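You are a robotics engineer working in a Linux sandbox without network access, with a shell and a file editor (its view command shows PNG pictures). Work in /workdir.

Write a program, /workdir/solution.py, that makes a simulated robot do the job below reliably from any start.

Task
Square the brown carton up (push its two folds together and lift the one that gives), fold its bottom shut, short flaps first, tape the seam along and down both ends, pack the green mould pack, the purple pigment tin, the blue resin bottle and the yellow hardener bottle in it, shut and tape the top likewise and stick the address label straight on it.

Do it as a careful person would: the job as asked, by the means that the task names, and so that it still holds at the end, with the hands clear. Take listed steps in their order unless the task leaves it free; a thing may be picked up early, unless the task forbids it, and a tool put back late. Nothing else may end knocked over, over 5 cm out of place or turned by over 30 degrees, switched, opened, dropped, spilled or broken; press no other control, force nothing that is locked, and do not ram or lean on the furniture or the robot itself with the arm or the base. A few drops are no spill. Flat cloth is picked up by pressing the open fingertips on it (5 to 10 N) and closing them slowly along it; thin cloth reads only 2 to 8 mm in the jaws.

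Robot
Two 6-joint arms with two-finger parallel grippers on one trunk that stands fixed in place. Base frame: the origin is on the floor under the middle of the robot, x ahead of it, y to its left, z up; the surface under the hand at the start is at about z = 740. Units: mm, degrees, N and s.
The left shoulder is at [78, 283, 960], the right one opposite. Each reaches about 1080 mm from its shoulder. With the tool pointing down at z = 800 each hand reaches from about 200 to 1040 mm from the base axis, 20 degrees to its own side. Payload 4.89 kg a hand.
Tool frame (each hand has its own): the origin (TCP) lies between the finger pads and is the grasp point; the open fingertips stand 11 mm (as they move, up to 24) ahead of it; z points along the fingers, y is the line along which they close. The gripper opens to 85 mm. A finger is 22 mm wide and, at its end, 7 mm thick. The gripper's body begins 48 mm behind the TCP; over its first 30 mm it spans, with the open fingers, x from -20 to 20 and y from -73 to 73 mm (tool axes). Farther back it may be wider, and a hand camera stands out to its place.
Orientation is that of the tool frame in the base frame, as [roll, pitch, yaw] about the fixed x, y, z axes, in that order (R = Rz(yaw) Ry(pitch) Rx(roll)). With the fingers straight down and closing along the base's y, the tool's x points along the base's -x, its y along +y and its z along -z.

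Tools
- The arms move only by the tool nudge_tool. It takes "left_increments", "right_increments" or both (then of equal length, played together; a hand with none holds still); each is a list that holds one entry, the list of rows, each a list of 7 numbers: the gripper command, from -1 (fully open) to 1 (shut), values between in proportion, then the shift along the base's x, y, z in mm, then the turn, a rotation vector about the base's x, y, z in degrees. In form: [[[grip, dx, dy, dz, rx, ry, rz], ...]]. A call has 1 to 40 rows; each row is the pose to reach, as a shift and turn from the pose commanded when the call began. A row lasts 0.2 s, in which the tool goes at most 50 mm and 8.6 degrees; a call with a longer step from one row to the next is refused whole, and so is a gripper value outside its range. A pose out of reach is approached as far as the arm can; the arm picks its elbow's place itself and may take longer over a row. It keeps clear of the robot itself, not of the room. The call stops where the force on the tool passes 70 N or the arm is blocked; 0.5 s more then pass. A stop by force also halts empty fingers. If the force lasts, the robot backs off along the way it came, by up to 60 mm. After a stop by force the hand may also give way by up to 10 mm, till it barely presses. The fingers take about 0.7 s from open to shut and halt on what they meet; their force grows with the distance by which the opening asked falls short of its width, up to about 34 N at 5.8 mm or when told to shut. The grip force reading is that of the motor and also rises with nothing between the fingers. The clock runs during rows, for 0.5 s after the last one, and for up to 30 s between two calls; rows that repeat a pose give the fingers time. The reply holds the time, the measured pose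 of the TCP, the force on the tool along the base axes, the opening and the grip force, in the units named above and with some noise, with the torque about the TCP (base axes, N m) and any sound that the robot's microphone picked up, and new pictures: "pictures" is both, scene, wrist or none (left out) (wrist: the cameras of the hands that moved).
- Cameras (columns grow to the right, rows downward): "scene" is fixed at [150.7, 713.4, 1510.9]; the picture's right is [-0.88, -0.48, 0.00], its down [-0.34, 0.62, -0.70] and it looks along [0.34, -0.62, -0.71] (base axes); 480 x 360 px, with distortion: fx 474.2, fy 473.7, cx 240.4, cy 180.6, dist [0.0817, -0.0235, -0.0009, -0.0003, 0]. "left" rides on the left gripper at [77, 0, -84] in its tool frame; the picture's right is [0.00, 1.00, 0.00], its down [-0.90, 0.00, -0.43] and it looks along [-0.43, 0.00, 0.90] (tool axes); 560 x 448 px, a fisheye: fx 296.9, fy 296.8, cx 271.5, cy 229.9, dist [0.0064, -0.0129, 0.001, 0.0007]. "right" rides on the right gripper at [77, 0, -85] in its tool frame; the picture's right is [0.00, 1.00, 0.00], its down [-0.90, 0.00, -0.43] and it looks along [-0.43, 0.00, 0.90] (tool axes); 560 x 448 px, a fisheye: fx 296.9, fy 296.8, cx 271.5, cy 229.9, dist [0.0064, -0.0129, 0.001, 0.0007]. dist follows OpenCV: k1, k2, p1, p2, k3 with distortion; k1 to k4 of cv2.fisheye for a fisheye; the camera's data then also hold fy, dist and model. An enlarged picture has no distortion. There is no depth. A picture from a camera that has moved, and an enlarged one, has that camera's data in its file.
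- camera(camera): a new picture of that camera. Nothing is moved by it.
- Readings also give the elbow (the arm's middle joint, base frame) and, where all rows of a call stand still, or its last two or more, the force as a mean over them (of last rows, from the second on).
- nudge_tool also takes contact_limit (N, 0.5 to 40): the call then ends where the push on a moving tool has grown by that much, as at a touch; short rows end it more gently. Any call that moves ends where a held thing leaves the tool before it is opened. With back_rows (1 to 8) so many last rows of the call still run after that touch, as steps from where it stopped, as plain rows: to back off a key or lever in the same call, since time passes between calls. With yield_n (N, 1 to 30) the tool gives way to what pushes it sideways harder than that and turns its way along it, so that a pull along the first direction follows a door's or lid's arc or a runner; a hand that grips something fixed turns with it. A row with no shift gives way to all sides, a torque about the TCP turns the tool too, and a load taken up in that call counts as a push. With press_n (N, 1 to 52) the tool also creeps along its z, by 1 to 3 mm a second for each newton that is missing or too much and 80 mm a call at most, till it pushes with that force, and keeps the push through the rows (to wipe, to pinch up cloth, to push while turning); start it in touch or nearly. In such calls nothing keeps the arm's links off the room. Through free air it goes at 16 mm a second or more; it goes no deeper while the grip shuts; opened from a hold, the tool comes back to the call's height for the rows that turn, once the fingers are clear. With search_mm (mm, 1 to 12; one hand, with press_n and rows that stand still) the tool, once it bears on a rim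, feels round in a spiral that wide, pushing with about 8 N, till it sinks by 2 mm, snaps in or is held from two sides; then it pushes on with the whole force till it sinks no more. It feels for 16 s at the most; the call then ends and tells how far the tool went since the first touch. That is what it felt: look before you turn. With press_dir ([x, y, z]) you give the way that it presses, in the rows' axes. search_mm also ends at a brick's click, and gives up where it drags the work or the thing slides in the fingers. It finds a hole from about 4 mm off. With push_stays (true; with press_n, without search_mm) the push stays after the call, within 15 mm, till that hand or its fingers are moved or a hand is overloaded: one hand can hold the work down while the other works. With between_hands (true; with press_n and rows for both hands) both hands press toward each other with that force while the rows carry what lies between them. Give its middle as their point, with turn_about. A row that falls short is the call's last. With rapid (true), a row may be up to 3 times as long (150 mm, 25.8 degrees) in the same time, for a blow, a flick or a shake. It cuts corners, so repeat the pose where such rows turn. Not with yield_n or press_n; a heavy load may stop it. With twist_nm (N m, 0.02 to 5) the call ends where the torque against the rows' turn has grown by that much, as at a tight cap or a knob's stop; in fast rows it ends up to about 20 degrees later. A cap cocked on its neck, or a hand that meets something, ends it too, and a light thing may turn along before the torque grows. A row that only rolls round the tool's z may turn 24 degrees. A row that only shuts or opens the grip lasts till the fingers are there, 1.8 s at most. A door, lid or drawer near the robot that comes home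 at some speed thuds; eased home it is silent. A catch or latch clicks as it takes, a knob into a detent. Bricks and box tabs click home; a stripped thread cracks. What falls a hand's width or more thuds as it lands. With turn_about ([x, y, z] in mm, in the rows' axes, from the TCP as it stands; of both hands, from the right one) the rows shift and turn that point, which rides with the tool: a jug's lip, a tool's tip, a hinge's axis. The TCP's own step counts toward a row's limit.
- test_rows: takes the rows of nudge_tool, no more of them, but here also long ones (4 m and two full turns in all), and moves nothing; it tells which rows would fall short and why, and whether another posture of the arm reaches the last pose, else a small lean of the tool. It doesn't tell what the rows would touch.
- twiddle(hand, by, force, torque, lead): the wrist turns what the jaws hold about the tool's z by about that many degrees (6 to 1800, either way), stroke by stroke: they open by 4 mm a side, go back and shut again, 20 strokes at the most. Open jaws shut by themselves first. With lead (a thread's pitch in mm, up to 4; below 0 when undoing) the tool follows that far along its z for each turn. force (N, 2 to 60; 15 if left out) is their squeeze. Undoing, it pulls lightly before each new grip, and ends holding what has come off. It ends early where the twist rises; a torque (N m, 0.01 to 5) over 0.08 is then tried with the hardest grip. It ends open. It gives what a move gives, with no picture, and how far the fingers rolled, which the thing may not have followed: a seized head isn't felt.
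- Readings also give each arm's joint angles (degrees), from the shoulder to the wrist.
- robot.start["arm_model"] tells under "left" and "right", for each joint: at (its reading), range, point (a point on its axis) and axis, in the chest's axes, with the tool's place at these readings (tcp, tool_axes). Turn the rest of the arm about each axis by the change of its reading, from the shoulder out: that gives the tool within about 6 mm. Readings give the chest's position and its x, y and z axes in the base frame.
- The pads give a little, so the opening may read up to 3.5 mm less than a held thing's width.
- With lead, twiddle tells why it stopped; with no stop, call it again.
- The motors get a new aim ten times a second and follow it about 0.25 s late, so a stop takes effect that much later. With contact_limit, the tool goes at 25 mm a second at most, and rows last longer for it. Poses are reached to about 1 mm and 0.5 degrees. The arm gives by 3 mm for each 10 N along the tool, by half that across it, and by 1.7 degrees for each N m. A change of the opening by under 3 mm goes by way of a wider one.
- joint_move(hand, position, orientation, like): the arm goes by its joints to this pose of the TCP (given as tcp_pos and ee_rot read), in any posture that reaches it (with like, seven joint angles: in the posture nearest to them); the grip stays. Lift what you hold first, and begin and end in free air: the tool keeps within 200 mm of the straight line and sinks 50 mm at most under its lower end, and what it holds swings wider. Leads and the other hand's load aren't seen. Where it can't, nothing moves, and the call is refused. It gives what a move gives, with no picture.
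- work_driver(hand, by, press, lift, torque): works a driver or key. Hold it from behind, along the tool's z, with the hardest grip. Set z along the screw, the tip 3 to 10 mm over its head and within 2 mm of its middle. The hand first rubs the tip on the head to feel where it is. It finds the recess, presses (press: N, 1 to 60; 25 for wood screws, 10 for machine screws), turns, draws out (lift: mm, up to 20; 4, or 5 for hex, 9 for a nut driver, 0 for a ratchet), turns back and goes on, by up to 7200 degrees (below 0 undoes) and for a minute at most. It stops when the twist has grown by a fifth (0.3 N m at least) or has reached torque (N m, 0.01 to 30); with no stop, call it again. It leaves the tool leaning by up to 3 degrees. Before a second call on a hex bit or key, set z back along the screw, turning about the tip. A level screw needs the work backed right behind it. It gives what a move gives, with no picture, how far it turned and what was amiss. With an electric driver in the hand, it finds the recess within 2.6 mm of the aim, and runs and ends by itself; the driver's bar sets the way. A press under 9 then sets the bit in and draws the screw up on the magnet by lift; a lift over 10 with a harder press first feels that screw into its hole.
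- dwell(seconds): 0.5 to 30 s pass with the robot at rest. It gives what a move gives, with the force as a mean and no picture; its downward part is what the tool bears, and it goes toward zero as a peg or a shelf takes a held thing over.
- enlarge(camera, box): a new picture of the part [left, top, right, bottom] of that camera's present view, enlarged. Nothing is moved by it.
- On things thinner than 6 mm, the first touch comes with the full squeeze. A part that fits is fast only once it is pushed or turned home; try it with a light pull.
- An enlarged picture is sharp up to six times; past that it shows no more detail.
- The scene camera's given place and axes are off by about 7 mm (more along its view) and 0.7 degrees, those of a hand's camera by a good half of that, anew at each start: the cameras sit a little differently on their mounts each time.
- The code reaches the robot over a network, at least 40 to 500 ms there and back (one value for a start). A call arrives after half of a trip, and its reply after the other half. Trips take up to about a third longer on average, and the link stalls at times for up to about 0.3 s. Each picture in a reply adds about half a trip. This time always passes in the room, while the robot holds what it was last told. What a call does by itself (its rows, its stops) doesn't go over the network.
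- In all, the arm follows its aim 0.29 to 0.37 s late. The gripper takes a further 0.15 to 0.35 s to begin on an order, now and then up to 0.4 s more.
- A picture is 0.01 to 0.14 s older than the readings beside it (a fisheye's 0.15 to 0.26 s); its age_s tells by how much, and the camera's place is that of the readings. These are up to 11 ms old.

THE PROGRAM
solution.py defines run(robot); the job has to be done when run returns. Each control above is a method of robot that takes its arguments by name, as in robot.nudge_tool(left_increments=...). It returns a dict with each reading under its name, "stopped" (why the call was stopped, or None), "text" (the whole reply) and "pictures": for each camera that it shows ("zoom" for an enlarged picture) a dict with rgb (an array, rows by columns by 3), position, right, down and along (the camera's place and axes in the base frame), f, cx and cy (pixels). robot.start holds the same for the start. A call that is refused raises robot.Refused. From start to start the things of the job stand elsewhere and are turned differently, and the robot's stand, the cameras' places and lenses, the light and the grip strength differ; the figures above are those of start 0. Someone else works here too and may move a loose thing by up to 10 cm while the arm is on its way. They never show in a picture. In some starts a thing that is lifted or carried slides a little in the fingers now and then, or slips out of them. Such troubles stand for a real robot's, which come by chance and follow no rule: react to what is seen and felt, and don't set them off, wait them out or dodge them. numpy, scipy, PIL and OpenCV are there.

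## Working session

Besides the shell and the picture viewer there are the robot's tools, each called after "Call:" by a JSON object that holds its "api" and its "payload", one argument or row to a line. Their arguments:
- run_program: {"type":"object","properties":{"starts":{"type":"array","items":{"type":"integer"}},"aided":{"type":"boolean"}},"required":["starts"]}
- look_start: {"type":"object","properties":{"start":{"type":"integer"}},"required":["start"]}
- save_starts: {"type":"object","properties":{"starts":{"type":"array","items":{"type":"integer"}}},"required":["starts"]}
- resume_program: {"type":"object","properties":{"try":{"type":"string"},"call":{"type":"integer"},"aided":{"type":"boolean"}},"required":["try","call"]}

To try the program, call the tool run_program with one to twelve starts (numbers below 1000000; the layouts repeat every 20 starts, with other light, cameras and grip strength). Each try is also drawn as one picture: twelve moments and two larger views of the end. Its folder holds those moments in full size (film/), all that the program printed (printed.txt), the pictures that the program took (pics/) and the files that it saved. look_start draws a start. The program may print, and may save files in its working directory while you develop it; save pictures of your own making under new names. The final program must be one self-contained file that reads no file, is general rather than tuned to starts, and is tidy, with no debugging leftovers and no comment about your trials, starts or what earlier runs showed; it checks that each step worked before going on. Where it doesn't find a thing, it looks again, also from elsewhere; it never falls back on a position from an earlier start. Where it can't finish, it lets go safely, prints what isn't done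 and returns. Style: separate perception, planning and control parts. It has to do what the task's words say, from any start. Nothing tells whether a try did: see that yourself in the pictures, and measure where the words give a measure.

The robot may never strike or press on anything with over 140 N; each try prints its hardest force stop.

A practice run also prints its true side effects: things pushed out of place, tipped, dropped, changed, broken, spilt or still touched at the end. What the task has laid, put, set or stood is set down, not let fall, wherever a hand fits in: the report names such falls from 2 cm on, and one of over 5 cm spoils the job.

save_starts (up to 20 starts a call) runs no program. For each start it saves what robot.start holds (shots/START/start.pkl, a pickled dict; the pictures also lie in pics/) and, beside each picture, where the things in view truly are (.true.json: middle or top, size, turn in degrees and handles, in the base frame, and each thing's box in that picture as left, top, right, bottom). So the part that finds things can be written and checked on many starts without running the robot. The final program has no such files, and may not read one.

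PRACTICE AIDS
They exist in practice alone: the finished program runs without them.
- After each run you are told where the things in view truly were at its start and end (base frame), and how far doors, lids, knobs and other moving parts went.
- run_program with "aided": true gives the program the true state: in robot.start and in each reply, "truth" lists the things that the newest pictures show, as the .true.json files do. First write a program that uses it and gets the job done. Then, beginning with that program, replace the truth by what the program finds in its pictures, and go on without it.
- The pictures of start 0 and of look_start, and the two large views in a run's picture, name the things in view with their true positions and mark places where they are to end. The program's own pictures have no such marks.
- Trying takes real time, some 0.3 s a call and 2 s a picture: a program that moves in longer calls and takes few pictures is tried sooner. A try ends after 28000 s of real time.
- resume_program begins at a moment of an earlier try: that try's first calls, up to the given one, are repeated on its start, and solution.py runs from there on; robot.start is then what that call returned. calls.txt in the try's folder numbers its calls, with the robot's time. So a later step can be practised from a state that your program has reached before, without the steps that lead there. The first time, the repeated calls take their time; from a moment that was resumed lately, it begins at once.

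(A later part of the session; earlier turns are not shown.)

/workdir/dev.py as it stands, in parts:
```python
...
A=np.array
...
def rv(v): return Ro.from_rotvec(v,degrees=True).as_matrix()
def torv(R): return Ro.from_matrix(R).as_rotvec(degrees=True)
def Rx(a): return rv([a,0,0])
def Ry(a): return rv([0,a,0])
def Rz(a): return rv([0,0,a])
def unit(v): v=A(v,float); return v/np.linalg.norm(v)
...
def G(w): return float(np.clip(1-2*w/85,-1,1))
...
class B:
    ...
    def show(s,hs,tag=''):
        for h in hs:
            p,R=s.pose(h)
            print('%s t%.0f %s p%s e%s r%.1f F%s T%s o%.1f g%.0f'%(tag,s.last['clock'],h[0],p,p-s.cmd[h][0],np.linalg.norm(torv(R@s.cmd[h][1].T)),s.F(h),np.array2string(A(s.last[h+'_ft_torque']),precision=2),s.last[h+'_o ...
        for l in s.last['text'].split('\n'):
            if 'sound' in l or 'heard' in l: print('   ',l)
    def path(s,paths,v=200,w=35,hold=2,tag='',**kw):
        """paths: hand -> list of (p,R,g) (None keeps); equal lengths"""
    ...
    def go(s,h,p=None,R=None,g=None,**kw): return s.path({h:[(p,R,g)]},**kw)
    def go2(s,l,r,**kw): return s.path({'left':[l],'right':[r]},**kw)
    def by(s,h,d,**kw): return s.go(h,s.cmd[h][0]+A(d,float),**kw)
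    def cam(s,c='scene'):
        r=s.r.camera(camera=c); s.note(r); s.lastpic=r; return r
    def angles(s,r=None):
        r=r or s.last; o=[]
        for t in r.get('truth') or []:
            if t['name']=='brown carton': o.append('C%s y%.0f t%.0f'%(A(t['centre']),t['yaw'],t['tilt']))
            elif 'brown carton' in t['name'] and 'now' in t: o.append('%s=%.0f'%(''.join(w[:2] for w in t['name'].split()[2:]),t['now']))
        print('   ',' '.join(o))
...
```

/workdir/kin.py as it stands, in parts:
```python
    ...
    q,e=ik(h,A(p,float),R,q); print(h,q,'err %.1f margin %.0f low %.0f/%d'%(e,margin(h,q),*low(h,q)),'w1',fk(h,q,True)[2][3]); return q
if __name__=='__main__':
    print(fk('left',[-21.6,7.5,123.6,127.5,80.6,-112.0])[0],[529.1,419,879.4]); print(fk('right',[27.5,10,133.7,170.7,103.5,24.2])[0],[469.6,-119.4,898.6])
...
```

```bash
cd /workdir; cat > solution.py <<'E'
import sys; sys.path.insert(0,'/workdir')
from dev import *
def run(robot):
    b=B(robot); b.verbose=False
    C=A([401,133,740.]); Q=Rz(-35)
    W=lambda x,y,z: C+Q@A([x,y,z],float)
    tip=lambda P,R: P-R@A([-11,0,23.])
    y=Q@A([0,1.,0]); z=A([0,0,1.])
    def Rp(th,sh=0,r=130,tilt=20,out=0):
        R=Q@Rx(tilt)@Rz(90)@D
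        return (tip(W(0,-95-sh-out-r*np.cos(np.radians(th)),4+r*np.sin(np.radians(th))),R),R,None)
    def Lp(sh=0,tilt=9):
        R=Q@Rx(-tilt)@Rz(-90)@D
        return (tip(W(0,97-sh,1.5+22*np.sin(np.radians(tilt))),R),R,None)
    b.go2(Lp(),Rp(72,r=132),v=60); b.show(H,72)
    b.go2(Lp(0,14),Rp(86,r=130),v=60); b.show(H,86); b.angles(b.cam())
    b.go('right',*Rp(86,r=127)); b.show(H,'press')
    b.by('left',y*15+z*10,hold=0); b.by('left',y*60+z*250); b.show(H,'away'); b.angles(b.cam())
    for th in (100,110,120,130):
        b.go('right',*Rp(th,r=128),v=60); b.show(['right'],th); b.angles(b.cam())
    for th in (120,110,100,90):
        b.go('right',*Rp(th,r=132),v=60); b.show(['right'],th)
    b.angles(b.cam())
    b.by('right',-y*30+z*30,v=80); b.angles(b.cam())
    robot.dwell(seconds=10); b.angles(b.cam())
    print(time.time()-b.t0)
E
```

```text
(no output)
```

Call:
{"api": "resume_program", "payload": {
  "try": "010_start9",
  "call": 12,
  "aided": true
}}

```text
start 9: the program ran to its end; ended at 58 s after 24 calls; force stops 0; side effects: none; picture: runs/012_start9/film.png
truly, at the start (base frame, mm): brown carton middle [401.0, 133.0, 742.0], turned -125.0 degrees; green mould pack middle [342.0, -155.0, 761.0], turned 23.0 degrees; brown carton inside top [364.0, 159.0, 808.0], turned -125.0 degrees; purple pigment tin middle [227.0, -192.0, 756.0], turned -87.0 degrees; blue resin bottle middle [565.0, 61.0, 780.0], turned 60.0 degrees; yellow hardener bottle middle [471.0, -91.0, 775.0], turned -114.0 degrees; address label middle [561.0, -178.0, 815.0], turned -77.0 degrees; red tape gun middle [411.0, 333.0, 769.0], turned 0.0 degrees; label feeder middle [639.0, -160.0, 808.0], turned -77.0 degrees; carton leaflet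 middle [744.0, 185.0, 873.0], turned -81.0 degrees; red cottage roof middle [532.0, -288.0, 771.0], turned -90.0 degrees; brown carton left wall middle [418.0, 158.0, 748.0], turned to 2.0 degrees (shut 90.0, open 0.0); upper cottage storey middle [435.0, -258.0, 767.0], turned -110.0 degrees; brown carton left bottom flap middle [352.0, 203.0, 748.0], turned to 0.0 degrees (shut 90.0, open 0.0); brown carton left top flap middle [483.0, 112.0, 748.0], turned to 0.0 degrees (shut 90.0, open 0.0); brown carton front bottom flap middle [332.0, 181.0, 742.0], turned to 0.0 degrees (shut 90.0, open 0.0)
truly, at the end (base frame, mm): brown carton middle [418.0, 158.0, 742.0], turned -125.0 degrees; green mould pack middle [342.0, -155.0, 761.0], turned 23.0 degrees; purple pigment tin middle [227.0, -192.0, 756.0], turned -87.0 degrees; blue resin bottle middle [565.0, 61.0, 780.0], turned 60.0 degrees; yellow hardener bottle middle [471.0, -91.0, 775.0], turned -114.0 degrees; address label middle [561.0, -178.0, 815.0], turned -77.0 degrees; brown carton right wall middle [354.0, 67.0, 807.0], turned to 77.2 degrees (shut 90.0, open 0.0); brown carton back wall middle [401.0, 135.0, 872.0], turned to 102.8 degrees (shut 90.0, open 0.0); brown carton right bottom flap middle [288.0, 113.0, 806.0], turned to -0.0 degrees (shut 90.0, open 0.0); brown carton right top flap middle [420.0, 21.0, 806.0], turned to -0.0 degrees (shut 90.0, open 0.0); brown carton back bottom flap middle [332.0, 183.0, 873.0], turned to -0.9 degrees (shut 90.0, open 0.0); brown carton back top flap middle [470.0, 87.0, 872.0], turned to 0.0 degrees (shut 90.0, open 0.0); brown carton left wall middle [465.0, 226.0, 808.0], turned to 77.2 degrees (shut 90.0, open 0.0); brown carton left top flap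 middle [530.0, 180.0, 808.0], turned to 0.0 degrees (shut 90.0, open 0.0); brown carton left bottom flap middle [399.0, 271.0, 807.0], turned to 1.4 degrees (shut 90.0, open 0.0); brown carton front bottom flap middle [349.0, 206.0, 742.0], turned to 0.0 degrees (shut 90.0, open 0.0)
truly, parts that move: brown carton left wall turns from 90 (shut) to 0 (open) degrees: 2 at the start, 2 to 130.5 on the way, 77.2 at the end; brown carton left bottom flap turns from 90 (shut) to 0 (open) degrees: 0 at the start, 0 to 4.5 on the way, 1.4 at the end; brown carton left top flap turns from 90 (shut) to 0 (open) degrees: 0 at the start, 0 to 0 on the way, 0 at the end; brown carton front bottom flap turns from 90 (shut) to 0 (open) degrees: 0 at the start, 0 to 0 on the way, 0 at the end; brown carton right wall turns from 90 (shut) to 0 (open) degrees: 56.2 at the start, 56.2 to 130.5 on the way, 77.2 at the end; brown carton back wall turns from 90 (shut) to 0 (open) degrees: 123.8 at the start, 49.5 to 123.8 on the way, 102.8 at the end; brown carton right top flap turns from 90 (shut) to 0 (open) degrees: -0 at the start, -0 to -0 on the way, -0 at the end; brown carton right bottom flap turns from 90 (shut) to 0 (open) degrees: -0 at the start, -0 to -0 on the way, -0 at the end
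.6 1.5] r1.8 F[ 7.4 10.4 -1.2] T[-0.97  0.7   0.03] o29.4 g0 
86 t26 r p[329.4  31.2 891.9] e[-1.5 -1.6  0.4] r0.6 F[ -7.3 -11.4   5. ] T[-0.18  0.09  0.  ] o30.0 g1 
    C[400. 134. 745.] y-125 t2 lewa=87 riwa=87 letofl=0 lebofl=0 bawa=93 ritofl=-0 ribofl=-0 batofl=0 babofl=0
press t28 l p[466.7 227.4 768.1] e[0.7 1.6 1.6] r1.9 F[ 7.6 10.6 -0.8] T[-0.98  0.63  0.  ] o29.4 g0 
press t28 r p[329.6  31.1 891.7] e[-1.4 -1.9  3.2] r0.3 F[ -8.5 -11.2  11.3] T[-0.07  0.11  0.06] o30.6 g2 
away t32 l p[ 507.1  286.9 1027.1] e[-1.9 -0.3  0.6] r0.1 F[-0.4  0.1  0.4] T[ 0.02 -0.03 -0.01] o29.4 g0 
away t32 r p[331.5  33.8 891.9] e[0.5 0.8 3.4] r0.4 F[-2.2 -1.  10.2] T[ 0.12 -0.05  0.04] o30.0 g1 
    C[401. 134. 742.] y-125 t0 riwa=86 bawa=94 ritofl=-0 ribofl=-0 batofl=0 babofl=0 frtofl=0 frbofl=0 lewa=86 letofl=0
100 t34 r p[350.   60.1 890.9] e[1.2 1.6 3. ] r0.6 F[-0.3  0.7 10.8] T[ 0.13 -0.09 -0.01] o30.0 g0 
    C[401. 134. 742.] y-125 t0 riwa=100 bawa=80 ritofl=-0 ribofl=-0 batofl=0 babofl=0 frtofl=0 frbofl=0 lewa=100 letofl=0
110 t35 r p[362.5  78.6 885.4] e[1.3 2.5 3.3] r0.6 F[1.6 1.  8.8] T[ 0.16 -0.08  0.03] o30.0 g0 
    C[401. 134. 742.] y-125 t0 riwa=111 ritofl=-0 ribofl=-0 bawa=69 batofl=0 babofl=0 frtofl=0 frbofl=0 lewa=111 letofl=0
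120 t37 r p[375.   93.  871.3] e[ 2.2  0.3 -1.4] r0.1 F[-0.2  0.1  2.2] T[0.01 0.01 0.01] o30.0 g0 
    C[403. 137. 742.] y-125 t0 riwa=121 ritofl=-0 ribofl=-0 bawa=59 batofl=0 babofl=0 frtofl=0 frbofl=0 lewa=121 letofl=0
130 t39 r p[384.9 108.1 859.1] e[ 1.6  0.4 -0.8] r0.1 F[-0.2 -1.4  1.4] T[ 0.02 -0.01  0.04] o29.7 g0 
    C[403. 138. 742.] y-124 t0 riwa=130 ritofl=-0 ribofl=-0 bawa=50 batofl=0 frtofl=0 babofl=-1 frbofl=0 lewa=130 lebofl=4
120 t40 r p[375.1  94.8 874.8] e[ 1.2  0.5 -1.4] r0.1 F[-0.3 -0.7  0.2] T[ 0.01 -0.03 -0.02] o29.7 g0 
110 t42 r p[361.8  77.6 884.8] e[-0.2  0.3 -1.1] r0.1 F[-0.3 -0.8  0.4] T[-0.01  0.    0.01] o29.7 g0 
100 t44 r p[348.4  58.9 892.4] e[-0.8 -0.1  0.6] r0.1 F[-0.3 -0.4  0.6] T[-0.01 -0.03  0.03] o29.9 g0 
90 t45 r p[335.2  40.4 893.1] e[-0.9  0.1 -0.8] r0.1 F[-0.2 -0.4  0.2] T[-0.01  0.02  0.03] o29.4 g0 
    C[418. 158. 742.] y-125 t0 riwa=77 bawa=103 ribofl=-0 ritofl=-0 babofl=-1 batofl=0 frbofl=0 frtofl=0 lewa=77 letofl=0
    C[418. 158. 742.] y-125 t0 riwa=77 bawa=103 ribofl=-0 ritofl=-0 babofl=-1 batofl=0 lewa=77 letofl=0 lebofl=1 frbofl=0
    C[418. 158. 742.] y-125 t0 riwa=77 bawa=103 ribofl=-0 ritofl=-0 babofl=-1 batofl=0 lewa=77 letofl=0 lebofl=1 frbofl=0
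57.08203744888306
```

```bash
cd /workdir
cat > geo.py <<'E'
from dev import *
def load(f):
    c=json.load(open(f[:-4]+'.json'))
    for k in ('position','right','down','along'): c[k]=A(c[k],float)
    c['rgb']=cv2.imread(f)[:,:,::-1].copy(); return c
def proj(c,P):
    d=P-c['position']; x,y,z=d@c['right'],d@c['down'],d@c['along']
    m=c.get('model')
    if m=='fisheye':
        r=np.hypot(x,y)+1e-9; t=np.arctan2(r,z); k=c['dist']; t=t*(1+k[0]*t**2+k[1]*t**4+k[2]*t**6+k[3]*t**8); x,y=t*x/r,t*y/r
    else:
        x,y=x/z,y/z
        if m=='radial':
            k=c['dist']; r2=x*x+y*y; s=1+k[0]*r2+k[1]*r2*r2; x,y=x*s+2*k[2]*x*y+k[3]*(r2+2*x*x),y*s+k[2]*(r2+2*y*y)+2*k[3]*x*y
    return np.stack([c['cx']+c['f']*x,c['cy']+c.get('fy',c['f'])*y],-1)
def ray(c,u,v):
    x,y=(u-c['cx'])/c['f'],(v-c['cy'])/c.get('fy',c['f']); z=1
    if c.get('model')=='fisheye':
        r=np.hypot(x,y); t=r; k=c['dist']
        for i in range(5): t=r/(1+k[0]*t**2+k[1]*t**4+k[2]*t**6+k[3]*t**8)
        x,y,z=np.sin(t)*x/r,np.sin(t)*y/r,np.cos(t)
    return unit(x*c['right']+y*c['down']+z*c['along'])
def onz(c,u,v,z):
    d=ray(c,u,v); return c['position']+d*(z-c['position'][2])/d[2]
def tri(obs):
    M=np.zeros((3,3)); b=np.zeros(3)
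    for c,u,v in obs:
        d=ray(c,u,v); N=np.eye(3)-np.outer(d,d); M+=N; b+=N@c['position']
    return np.linalg.solve(M,b)
def ortho(c,O,ex,ey,xr,yr,s,grid=10):
    xs=np.arange(xr[0],xr[1],1/s); ys=np.arange(yr[1],yr[0],-1/s)
    P=A(O,float)+xs[None,:,None]*A(ex,float)+ys[:,None,None]*A(ey,float); uv=proj(c,P).astype(np.float32)
    im=cv2.remap(c['rgb'],uv[...,0],uv[...,1],cv2.INTER_CUBIC)
    if grid:
        for x in range(int(np.ceil(xr[0]/grid))*grid,xr[1],grid):
            for y in range(int(np.ceil(yr[0]/grid))*grid,yr[1],grid): cv2.circle(im,(int((x-xr[0])*s),int((yr[1]-y)*s)),2 if x%50==0 and y%50==0 else 1,(0,255,255) if x and y else (255,0,0),-1)
    return im
def save(f,im): cv2.imwrite(f,im[:,:,::-1])
E
python3 - <<'E'
from geo import *
d='runs/004_start0/pics/'; L=lambda n: load(d+n+'.png')
z3,z6,z10,z12,z17=[L(n+'_zoom') for n in ('003','006','010','012','017')]
Q=Rz(-2); O=A([464,329,740.]); g=lambda p: Q.T@(p-O)
print('roller top',g(tri([(z3,73,401),(z6,735-560,510),(z10,1457-1120,517),(z12,313,1063-560),(z17,652-560,822-560)])))
print('blade tip top',g(tri([(z3,213,353),(z10,1400-1120,375),(z12,275,968-560),(z17,783-560,904-560)])))
print('blade root top',g(tri([(z3,159,313),(z10,1349-1120,425),(z12,217,1001-560)])))
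print('blade tip bottom',g(tri([(z10,1400-1120,297),(z12,220,745-560)])))
a=load('runs/003_start0/pics/007_left.png'); b=L('004_left')
save('v/a.png',np.vstack([ortho(a,O+[0,0,54],Q[:,0],Q[:,1],(-170,170),(-70,80),4),ortho(z6,O+[0,0,54],Q[:,0],Q[:,1],(-170,170),(-70,80),4)]))
E
```

```text
roller top [139.8 -52.1  54.8]
blade tip top [128.7 -25.6  54.2]
blade root top [119.  -34.6  54.1]
blade tip bottom [126.2 -23.2   3. ]
```

View /workdir/v/a.png

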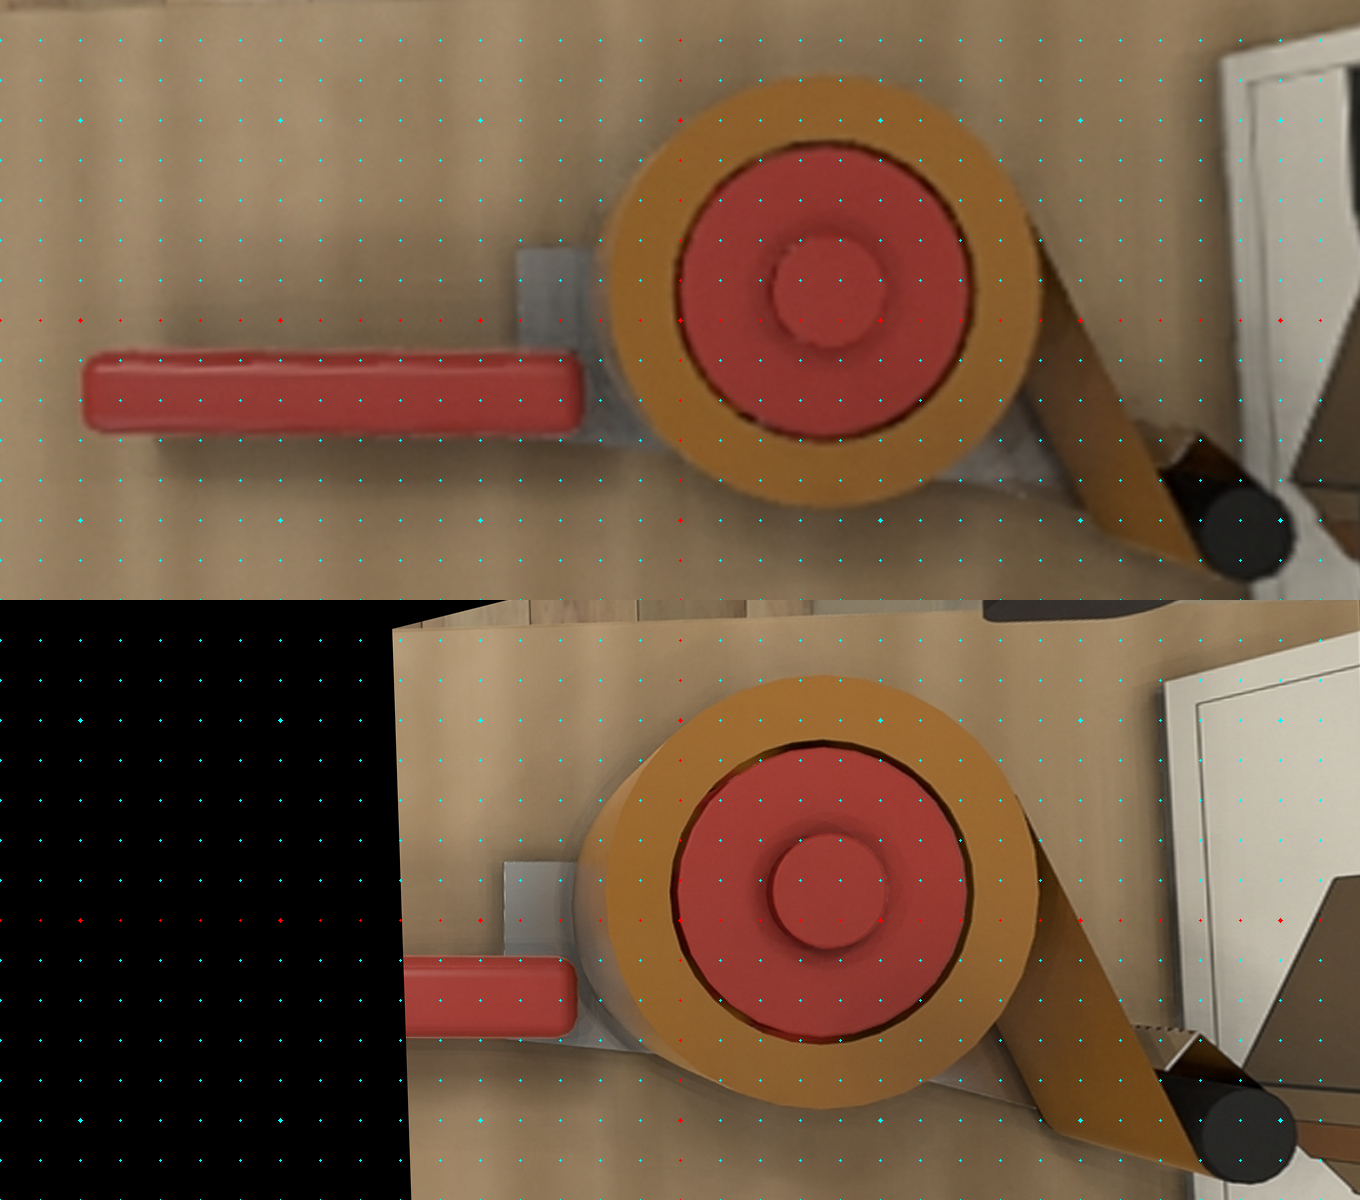

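```bash
cd /workdir
cat > lay.py <<'E'
from dev import *
import glob
def layout(s):
    T={}
    for f in glob.glob(f'/workdir/shots/{s}/pics/*.true.json'):
        for t in json.load(open(f))['things']: T[t['name']]=t
    i=T['brown carton inside']; Q=Rz(i['yaw']+90); C=A([*i['top'][:2],740.])+Q@A([45,0,0])
    return T,C,Q
if __name__=='__main__':
  W=np.full((4*400,5*400,3),255,np.uint8)
  for s in range(20):
    T,C,Q=layout(s); im=W[s//5*400:s//5*400+400,s%5*400:s%5*400+400]
    px=lambda p:(int(220-p[1]*.4),int(400-(p[0]-50)*.4))
    def box(c,yaw,sx,sy,col):
        cv2.polylines(im,[A([px(A(c)+Rz(yaw)@A([a*sx/2,b*sy/2,0])) for a,b in((1,1),(1,-1),(-1,-1),(-1,1))])],True,col,1,cv2.LINE_AA)
    yaw=T['brown carton inside']['yaw']; box(C+Q@A([0,-65,0]),yaw,320,232,(150,90,0)); box(C+Q@A([0,-65,0]),yaw,320,101,(150,90,0))
    o=[]
    for n,t in T.items():
        if 'size' not in t or 'brown' in n: continue
        col={'gre':(0,150,0),'pur':(150,0,150),'blu':(0,0,255),'yel':(200,180,0)}.get(n[:3],(90,90,90))
        if n=='red tape gun':
            g=lambda x,y:A(t['centre'])+Rz(t['yaw'])@A([x,y,0]); cv2.circle(im,px(g(36,8)),22,(255,0,0)); cv2.circle(im,px(g(141,-51)),5,(255,0,0)); box(g(-90,-18),t['yaw'],125,22,(255,0,0))
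        else: box(t['centre'],t['yaw'],*t['size'][:2],col)
        if n[:3] in('gre','pur','blu','yel'): o.append(n[:3]+str((Q.T@(A(t['centre'])-C)+[0,65,0])[:2].round().astype(int)))
    for y in(420,-420): cv2.circle(im,px([60,y]),25,(0,0,0))
    cv2.putText(im,str(s),(5,20),0,.7,(0,0,0)); cv2.rectangle(im,(0,0),(399,399),(0,0,0))
  cv2.imwrite('v/a.png',W[:,:,::-1])
E
python3 lay.py
```

```text
(no output)
```

View /workdir/v/a.png

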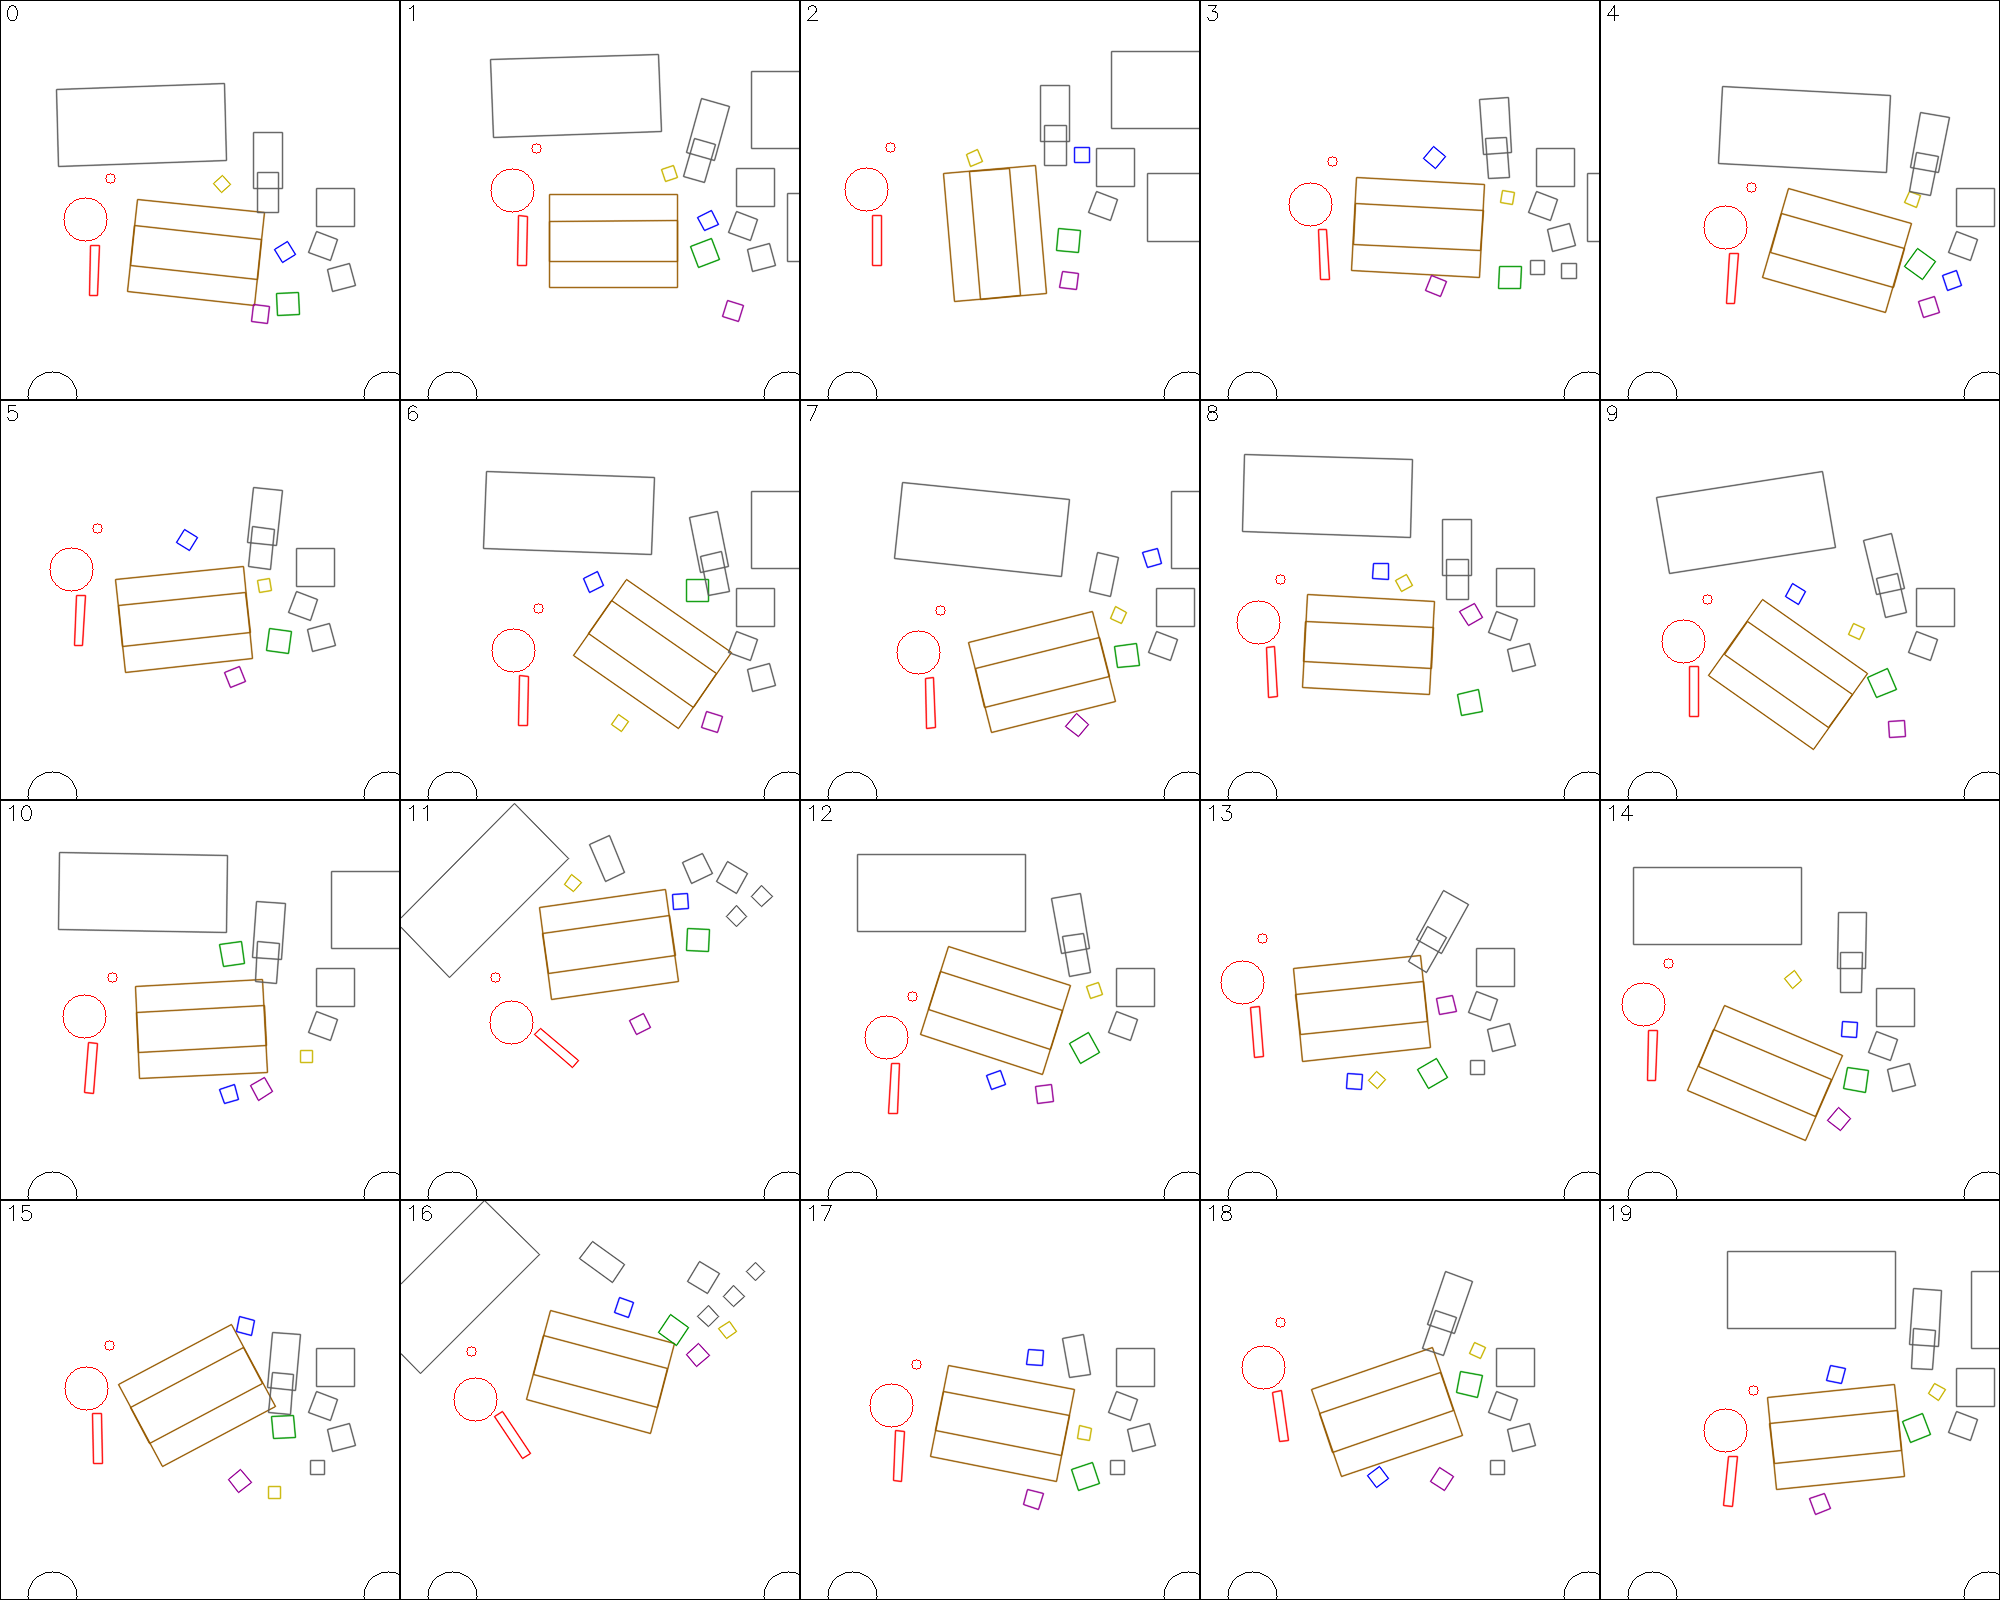

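```bash
cd /workdir; cat > st.py <<'E'
from dev import *
Z=A([0,0,1.]); S={'left':1,'right':-1}
sin=lambda a:np.sin(np.radians(a)); cos=lambda a:np.cos(np.radians(a))
def tipz(w): return -33+np.sqrt(57.15**2-(w/2-4.9)**2)
def edge(P,R,w,side=-1): return (P-R@A([11*side,0,tipz(w)]),R,G(w))
def square(b,C,Q,over=148):
    W=lambda x,y,z: C+Q@A([x,y,z],float); y=Q[:,1]; w=40
    RL=lambda t:Q@Rx(-t)@Rz(-90)@D; RR=Q@Rx(8)@Rz(-90)@D
    L=lambda yy,z,t=8: edge(W(0,yy,z),RL(t),w); R_=lambda yy,z: edge(W(0,yy,z),RR,w,1)
    b.go2(L(106,150),R_(-236,150)); b.go2(L(106,10),R_(-236,10),hold=0)
    dz={}
    for h in H:
        b.by(h,[0,0,-25],contact_limit=3,v=15); dz[h]=b.cmd[h][0][2]-L(0,0)[0][2]-22*sin(8); b.by(h,[0,0,2],hold=0)
    print('dz',dz)
    L=lambda yy,z,t=8: edge(W(0,yy,z+dz['left']),RL(t),w); R_=lambda yy,z: edge(W(0,yy,z+dz['right']),RR,w,1)
    b.path({'left':[L(106,3.6),L(96,3.6),L(84,3.6)],'right':[R_(-236,8),R_(-226,8),R_(-214,8)]},v=25); b.show(H,'sq')
    l=[];r=[]
    for th,sq in((8,11),(14,10),(20,7),(30,3),(40,1),(50,0),(60,0),(70,0),(78,0),(86,0)):
        s=110*(1-cos(th)); t=np.interp(th,[60,86],[8,22])
        l.append(L(96-s-sq,.6+22*sin(t),t)); r.append(R_(-95-s-132*cos(th)+sq,4+np.interp(th,[30,70,86],[134,132,130])*sin(th)))
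    b.path({'left':l[:4],'right':r[:4]},v=40); b.show(H,30)
    b.path({'left':l[4:],'right':r[4:]},v=70); b.show(H,86)
    arc=lambda th,rr:R_(-95-s-rr*cos(th),4+rr*sin(th))
    b.go('right',*arc(86,127),hold=0)
    p=b.cmd['left'][0]; b.path({'left':[(p+y*12+Z*12,None,None),(p+y*50+Z*150,None,None),(p+y*110+Z*220,None,None)]},hold=0); b.show(H,'away')
    b.path({'right':[arc(th,128) for th in (95,105,115,125,135,142,over)]},v=70); b.show(['right'],'over'); b.angles(b.cam())
    b.path({'right':[arc(th,129) for th in (142,135,125,115,105,95,90)]},v=70); b.show(['right'],'back')
    b.by('right',-y*10+Z*30,v=80); b.angles(b.cam())
    return W(0,-s,0)
def turn(b,c0,Q0,c1,Q1,sign=1,lift=142,sq=3.5):
    w=60
    def pose(h,c,Q,al,gap):
        s=S[h]; return edge(c+Q[:,1]*s*(98.5+gap),Q@Ry(al*sign)@Rx(-25*s)@Rz(-90*s)@D,w)
    both=lambda L:{h:[pose(h,*a) for a in L] for h in H}
    up=lambda c,z:A([c[0],c[1],740+z])
    b.path(both([(up(c0,230),Q0,-45,40),(c0,Q0,-45,25)]),hold=0)
    b.path(both([(c0,Q0,-45,-sq)]),v=40); b.show(H,'squeeze')
    r=torv(Q1@Q0.T)
    b.path(both([(up(c0,lift-25),Q0,-45,-sq)]+[(up(c0+(c1-c0)*k/9,lift),rv(r*k/9)@Q0,-45+10*k,-sq) for k in range(1,10)]+[(c1+Z*6,Q1,45,-sq)]),v=100,w=25); b.show(H,'turned')
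    b.path(both([(c1-Z*1,Q1,45,-sq)]),v=20); b.show(H,'down'); b.angles(b.cam())
    b.path(both([(c1,Q1,45,6),(c1,Q1,45,25)]),v=60,hold=0)
    b.path(both([(up(c1,270),Q1,0,45)]),hold=0)
E
cat > solution.py <<'E'
import sys; sys.path.insert(0,'/workdir')
from st import *
def run(robot):
    b=B(robot); b.verbose=False
    t=b.truth['brown carton']; C=A(t['centre'],float); C[2]=740; Q=Rz(t['yaw']+90)
    square(b,C,Q)
    t=b.truth['brown carton']; print(t)
    c=A(b.truth['brown carton back wall']['centre'],float); c[2]=740+68.5
    turn(b,c,Q,A([410,70,740+116.]),np.eye(3))
    r=b.cam(); b.angles(r)
    for t in r['truth']:
        if 'brown' in t['name']: print(t['name'][13:],t.get('centre'),t.get('pivot'))
    print(time.time()-b.t0)
E
```

```text
(no output)
```

Call:
{"api": "run_program", "payload": {
  "starts": [9],
  "aided": true
}}

```text
start 9: the program ran to its end; ended at 48 s after 24 calls; force stops 0; side effects: none; picture: runs/013_start9/film.png
truly, at the start (base frame, mm): brown carton middle [401.0, 133.0, 742.0], turned -125.0 degrees; green mould pack middle [342.0, -155.0, 761.0], turned 23.0 degrees; brown carton inside top [364.0, 159.0, 808.0], turned -125.0 degrees; purple pigment tin middle [227.0, -192.0, 756.0], turned -87.0 degrees; blue resin bottle middle [565.0, 61.0, 780.0], turned 60.0 degrees; yellow hardener bottle middle [471.0, -91.0, 775.0], turned -114.0 degrees; address label middle [561.0, -178.0, 815.0], turned -77.0 degrees; red tape gun middle [411.0, 333.0, 769.0], turned 0.0 degrees; label feeder middle [639.0, -160.0, 808.0], turned -77.0 degrees; carton leaflet middle [744.0, 185.0, 873.0], turned -81.0 degrees; red cottage roof middle [532.0, -288.0, 771.0], turned -90.0 degrees; brown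 carton left wall middle [418.0, 158.0, 748.0], turned to 2.0 degrees (shut 90.0, open 0.0); upper cottage storey middle [435.0, -258.0, 767.0], turned -110.0 degrees; brown carton left bottom flap middle [352.0, 203.0, 748.0], turned to 0.0 degrees (shut 90.0, open 0.0); brown carton left top flap middle [483.0, 112.0, 748.0], turned to 0.0 degrees (shut 90.0, open 0.0); brown carton front bottom flap middle [332.0, 181.0, 742.0], turned to 0.0 degrees (shut 90.0, open 0.0)
truly, at the end (base frame, mm): brown carton middle [370.0, 93.0, 742.0], turned -126.0 degrees; green mould pack middle [342.0, -155.0, 761.0], turned 23.0 degrees; brown carton inside top [334.0, 119.0, 808.0], turned -126.0 degrees; purple pigment tin middle [227.0, -192.0, 756.0], turned -87.0 degrees; blue resin bottle middle [565.0, 61.0, 780.0], turned 60.0 degrees; yellow hardener bottle middle [471.0, -91.0, 775.0], turned -114.0 degrees; address label middle [561.0, -178.0, 815.0], turned -77.0 degrees; brown carton back top flap middle [433.0, 36.0, 875.0], turned to 0.0 degrees (shut 90.0, open 0.0); brown carton back wall middle [365.0, 86.0, 875.0], turned to 93.9 degrees (shut 90.0, open 0.0); brown carton right top flap middle [375.0, -36.0, 808.0], turned to -0.0 degrees (shut 90.0, open 0.0); brown carton right wall middle [310.0, 12.0, 808.0], turned to 86.1 degrees (shut 90.0, open 0.0); brown carton back bottom flap middle [298.0, 136.0, 875.0], turned to 0.0 degrees (shut 90.0, open 0.0); brown carton left top flap middle [490.0, 120.0, 809.0], turned to -0.0 degrees (shut 90.0, open 0.0); brown carton right bottom flap middle [246.0, 59.0, 808.0], turned to 0.0 degrees (shut 90.0, open 0.0); brown carton front top flap middle [438.0, 43.0, 742.0], turned to 0.2 degrees (shut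 90.0, open 0.0); brown carton left wall middle [425.0, 167.0, 809.0], turned to 86.1 degrees (shut 90.0, open 0.0)
truly, parts that move: brown carton left wall turns from 90 (shut) to 0 (open) degrees: 2 at the start, 2 to 135.1 on the way, 86.1 at the end; brown carton left bottom flap turns from 90 (shut) to 0 (open) degrees: 0 at the start, 0 to 0 on the way, -0 at the end; brown carton left top flap turns from 90 (shut) to 0 (open) degrees: 0 at the start, 0 to 0 on the way, -0 at the end; brown carton front bottom flap turns from 90 (shut) to 0 (open) degrees: 0 at the start, 0 to 0.2 on the way, 0.2 at the end; brown carton right wall turns from 90 (shut) to 0 (open) degrees: 2 at the start, 2 to 135.1 on the way, 86.1 at the end; brown carton back wall turns from 90 (shut) to 0 (open) degrees: 178 at the start, 44.9 to 178 on the way, 93.9 at the end; brown carton right bottom flap turns from 90 (shut) to 0 (open) degrees: -0 at the start, -0 to -0 on the way, 0 at the end; brown carton right top flap turns from 90 (shut) to 0 (open) degrees: -0 at the start, -0 to -0 on the way, -0 at the end
0.1 -0.5 -0.6] r0.0 F[1.3 1.8 1.3] T[ 0.05  0.04 -0.02] o40.7 g0 
86 t20 r p[273.7 -48.1 894.4] e[-0.8 -0.5  0.1] r0.1 F[-0.9 -1.5  0.7] T[-0.03  0.04  0.03] o40.2 g0 
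away t24 l p[470.2 231.4 986. ] e[-0.9 -1.7  0.6] r0.1 F[-0.4 -0.4  0.2] T[-0.01  0.04  0.01] o40.7 g0 
away t24 r p[274.9 -47.3 893.9] e[0.2 0.  2.6] r0.2 F[-3.1 -1.3  7.1] T[0.06 0.05 0.06] o40.2 g0 
over t28 r p[341.5  48.5 856.1] e[-0.6 -0.3 23.6] r1.7 F[-10.6 -14.3  53.2] T[ 0.22 -0.28 -0.05] o45.5 g16 
    C[352.  62. 742.] y-125 t0 riwa=135 ribofl=0 ritofl=-0 bawa=45 babofl=0 batofl=0 frbofl=0 frtofl=0 lewa=135
back t30 r p[330.4  31.9 861. ] e[0. 0. 0.] r0.0 F[-0.9 -0.4  0.8] T[ 0.    0.   -0.01] o38.7 g0 STOP stopped in row 6 (right hand): the held thing left the tool; the commanded pose is now the measured one
    C[369.  88. 742.] y-125 t0 riwa=104 bawa=76 ribofl=0 ritofl=-0 babofl=0 batofl=0 frbofl=0 frtofl=0 lewa=104
{'name': 'brown carton', 'centre': [369.0, 88.0, 742.0], 'size': [190.0, 101.0, 4.0], 'yaw': -125.0, 'tilt': 0, 'foot_top_z': [740.0, 743.0]}
squeeze t36 l p[454.1 209.2 985.9] e[  8.4  -3.  168.9] r41.5 F[ 0.2 -0.5  0.1] T[-0.03  0.02  0.01] o60.4 g0 
squeeze t36 r p[340.6  43.3 895.9] e[24.2 15.8 78.9] r159.0 F[-0.2 -0.2  0.6] T[-0.04 -0.04 -0.02] o59.7 g0 
turned t43 l p[ 427.3  179.5 1040.2] e[  8.8  -3.2 169.7] r41.3 F[-0.1 -0.  -0.2] T[ 0.02 -0.03 -0.03] o60.4 g0 
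turned t43 r p[443.  -26.9 948. ] e[24.5 15.8 77.5] r158.8 F[-0.1 -0.1 -0.2] T[-0.01  0.   -0.02] o59.7 g0 
down t44 l p[ 427.2  179.6 1032.5] e[  8.7  -3.1 169. ] r41.3 F[-0.   0.1  0.1] T[-0.01 -0.03 -0.01] o60.4 g0 
down t44 r p[442.6 -25.9 941.2] e[24.1 16.8 77.7] r158.8 F[-0.1 -0.2 -0.3] T[0.01 0.03 0.  ] o59.7 g0 
    C[370.  93. 742.] y-126 t0 batofl=0 ritofl=-0 bawa=94 riwa=86 letofl=-0 babofl=0 frtofl=0 lewa=86 lebofl=-0
    C[370.  93. 742.] y-126 t0 batofl=0 bawa=94 ritofl=-0 riwa=86 babofl=0 letofl=-0 ribofl=0 frtofl=0 lewa=86
 [370.0, 93.0, 742.0] None
inside None None
back top flap [433.0, 36.0, 875.0] [406.0, 56.0, 875.0]
back wall [365.0, 86.0, 875.0] [309.0, 10.0, 873.0]
right top flap [375.0, -36.0, 808.0] [348.0, -16.0, 808.0]
right wall [310.0, 12.0, 808.0] [314.0, 16.0, 743.0]
back bottom flap [298.0, 136.0, 875.0] [324.0, 116.0, 875.0]
left top flap [490.0, 120.0, 809.0] [463.0, 140.0, 809.0]
right bottom flap [246.0, 59.0, 808.0] [273.0, 39.0, 808.0]
front top flap [438.0, 43.0, 742.0] [411.0, 63.0, 742.0]
left wall [425.0, 167.0, 809.0] [422.0, 162.0, 873.0]
98.38785982131958
```

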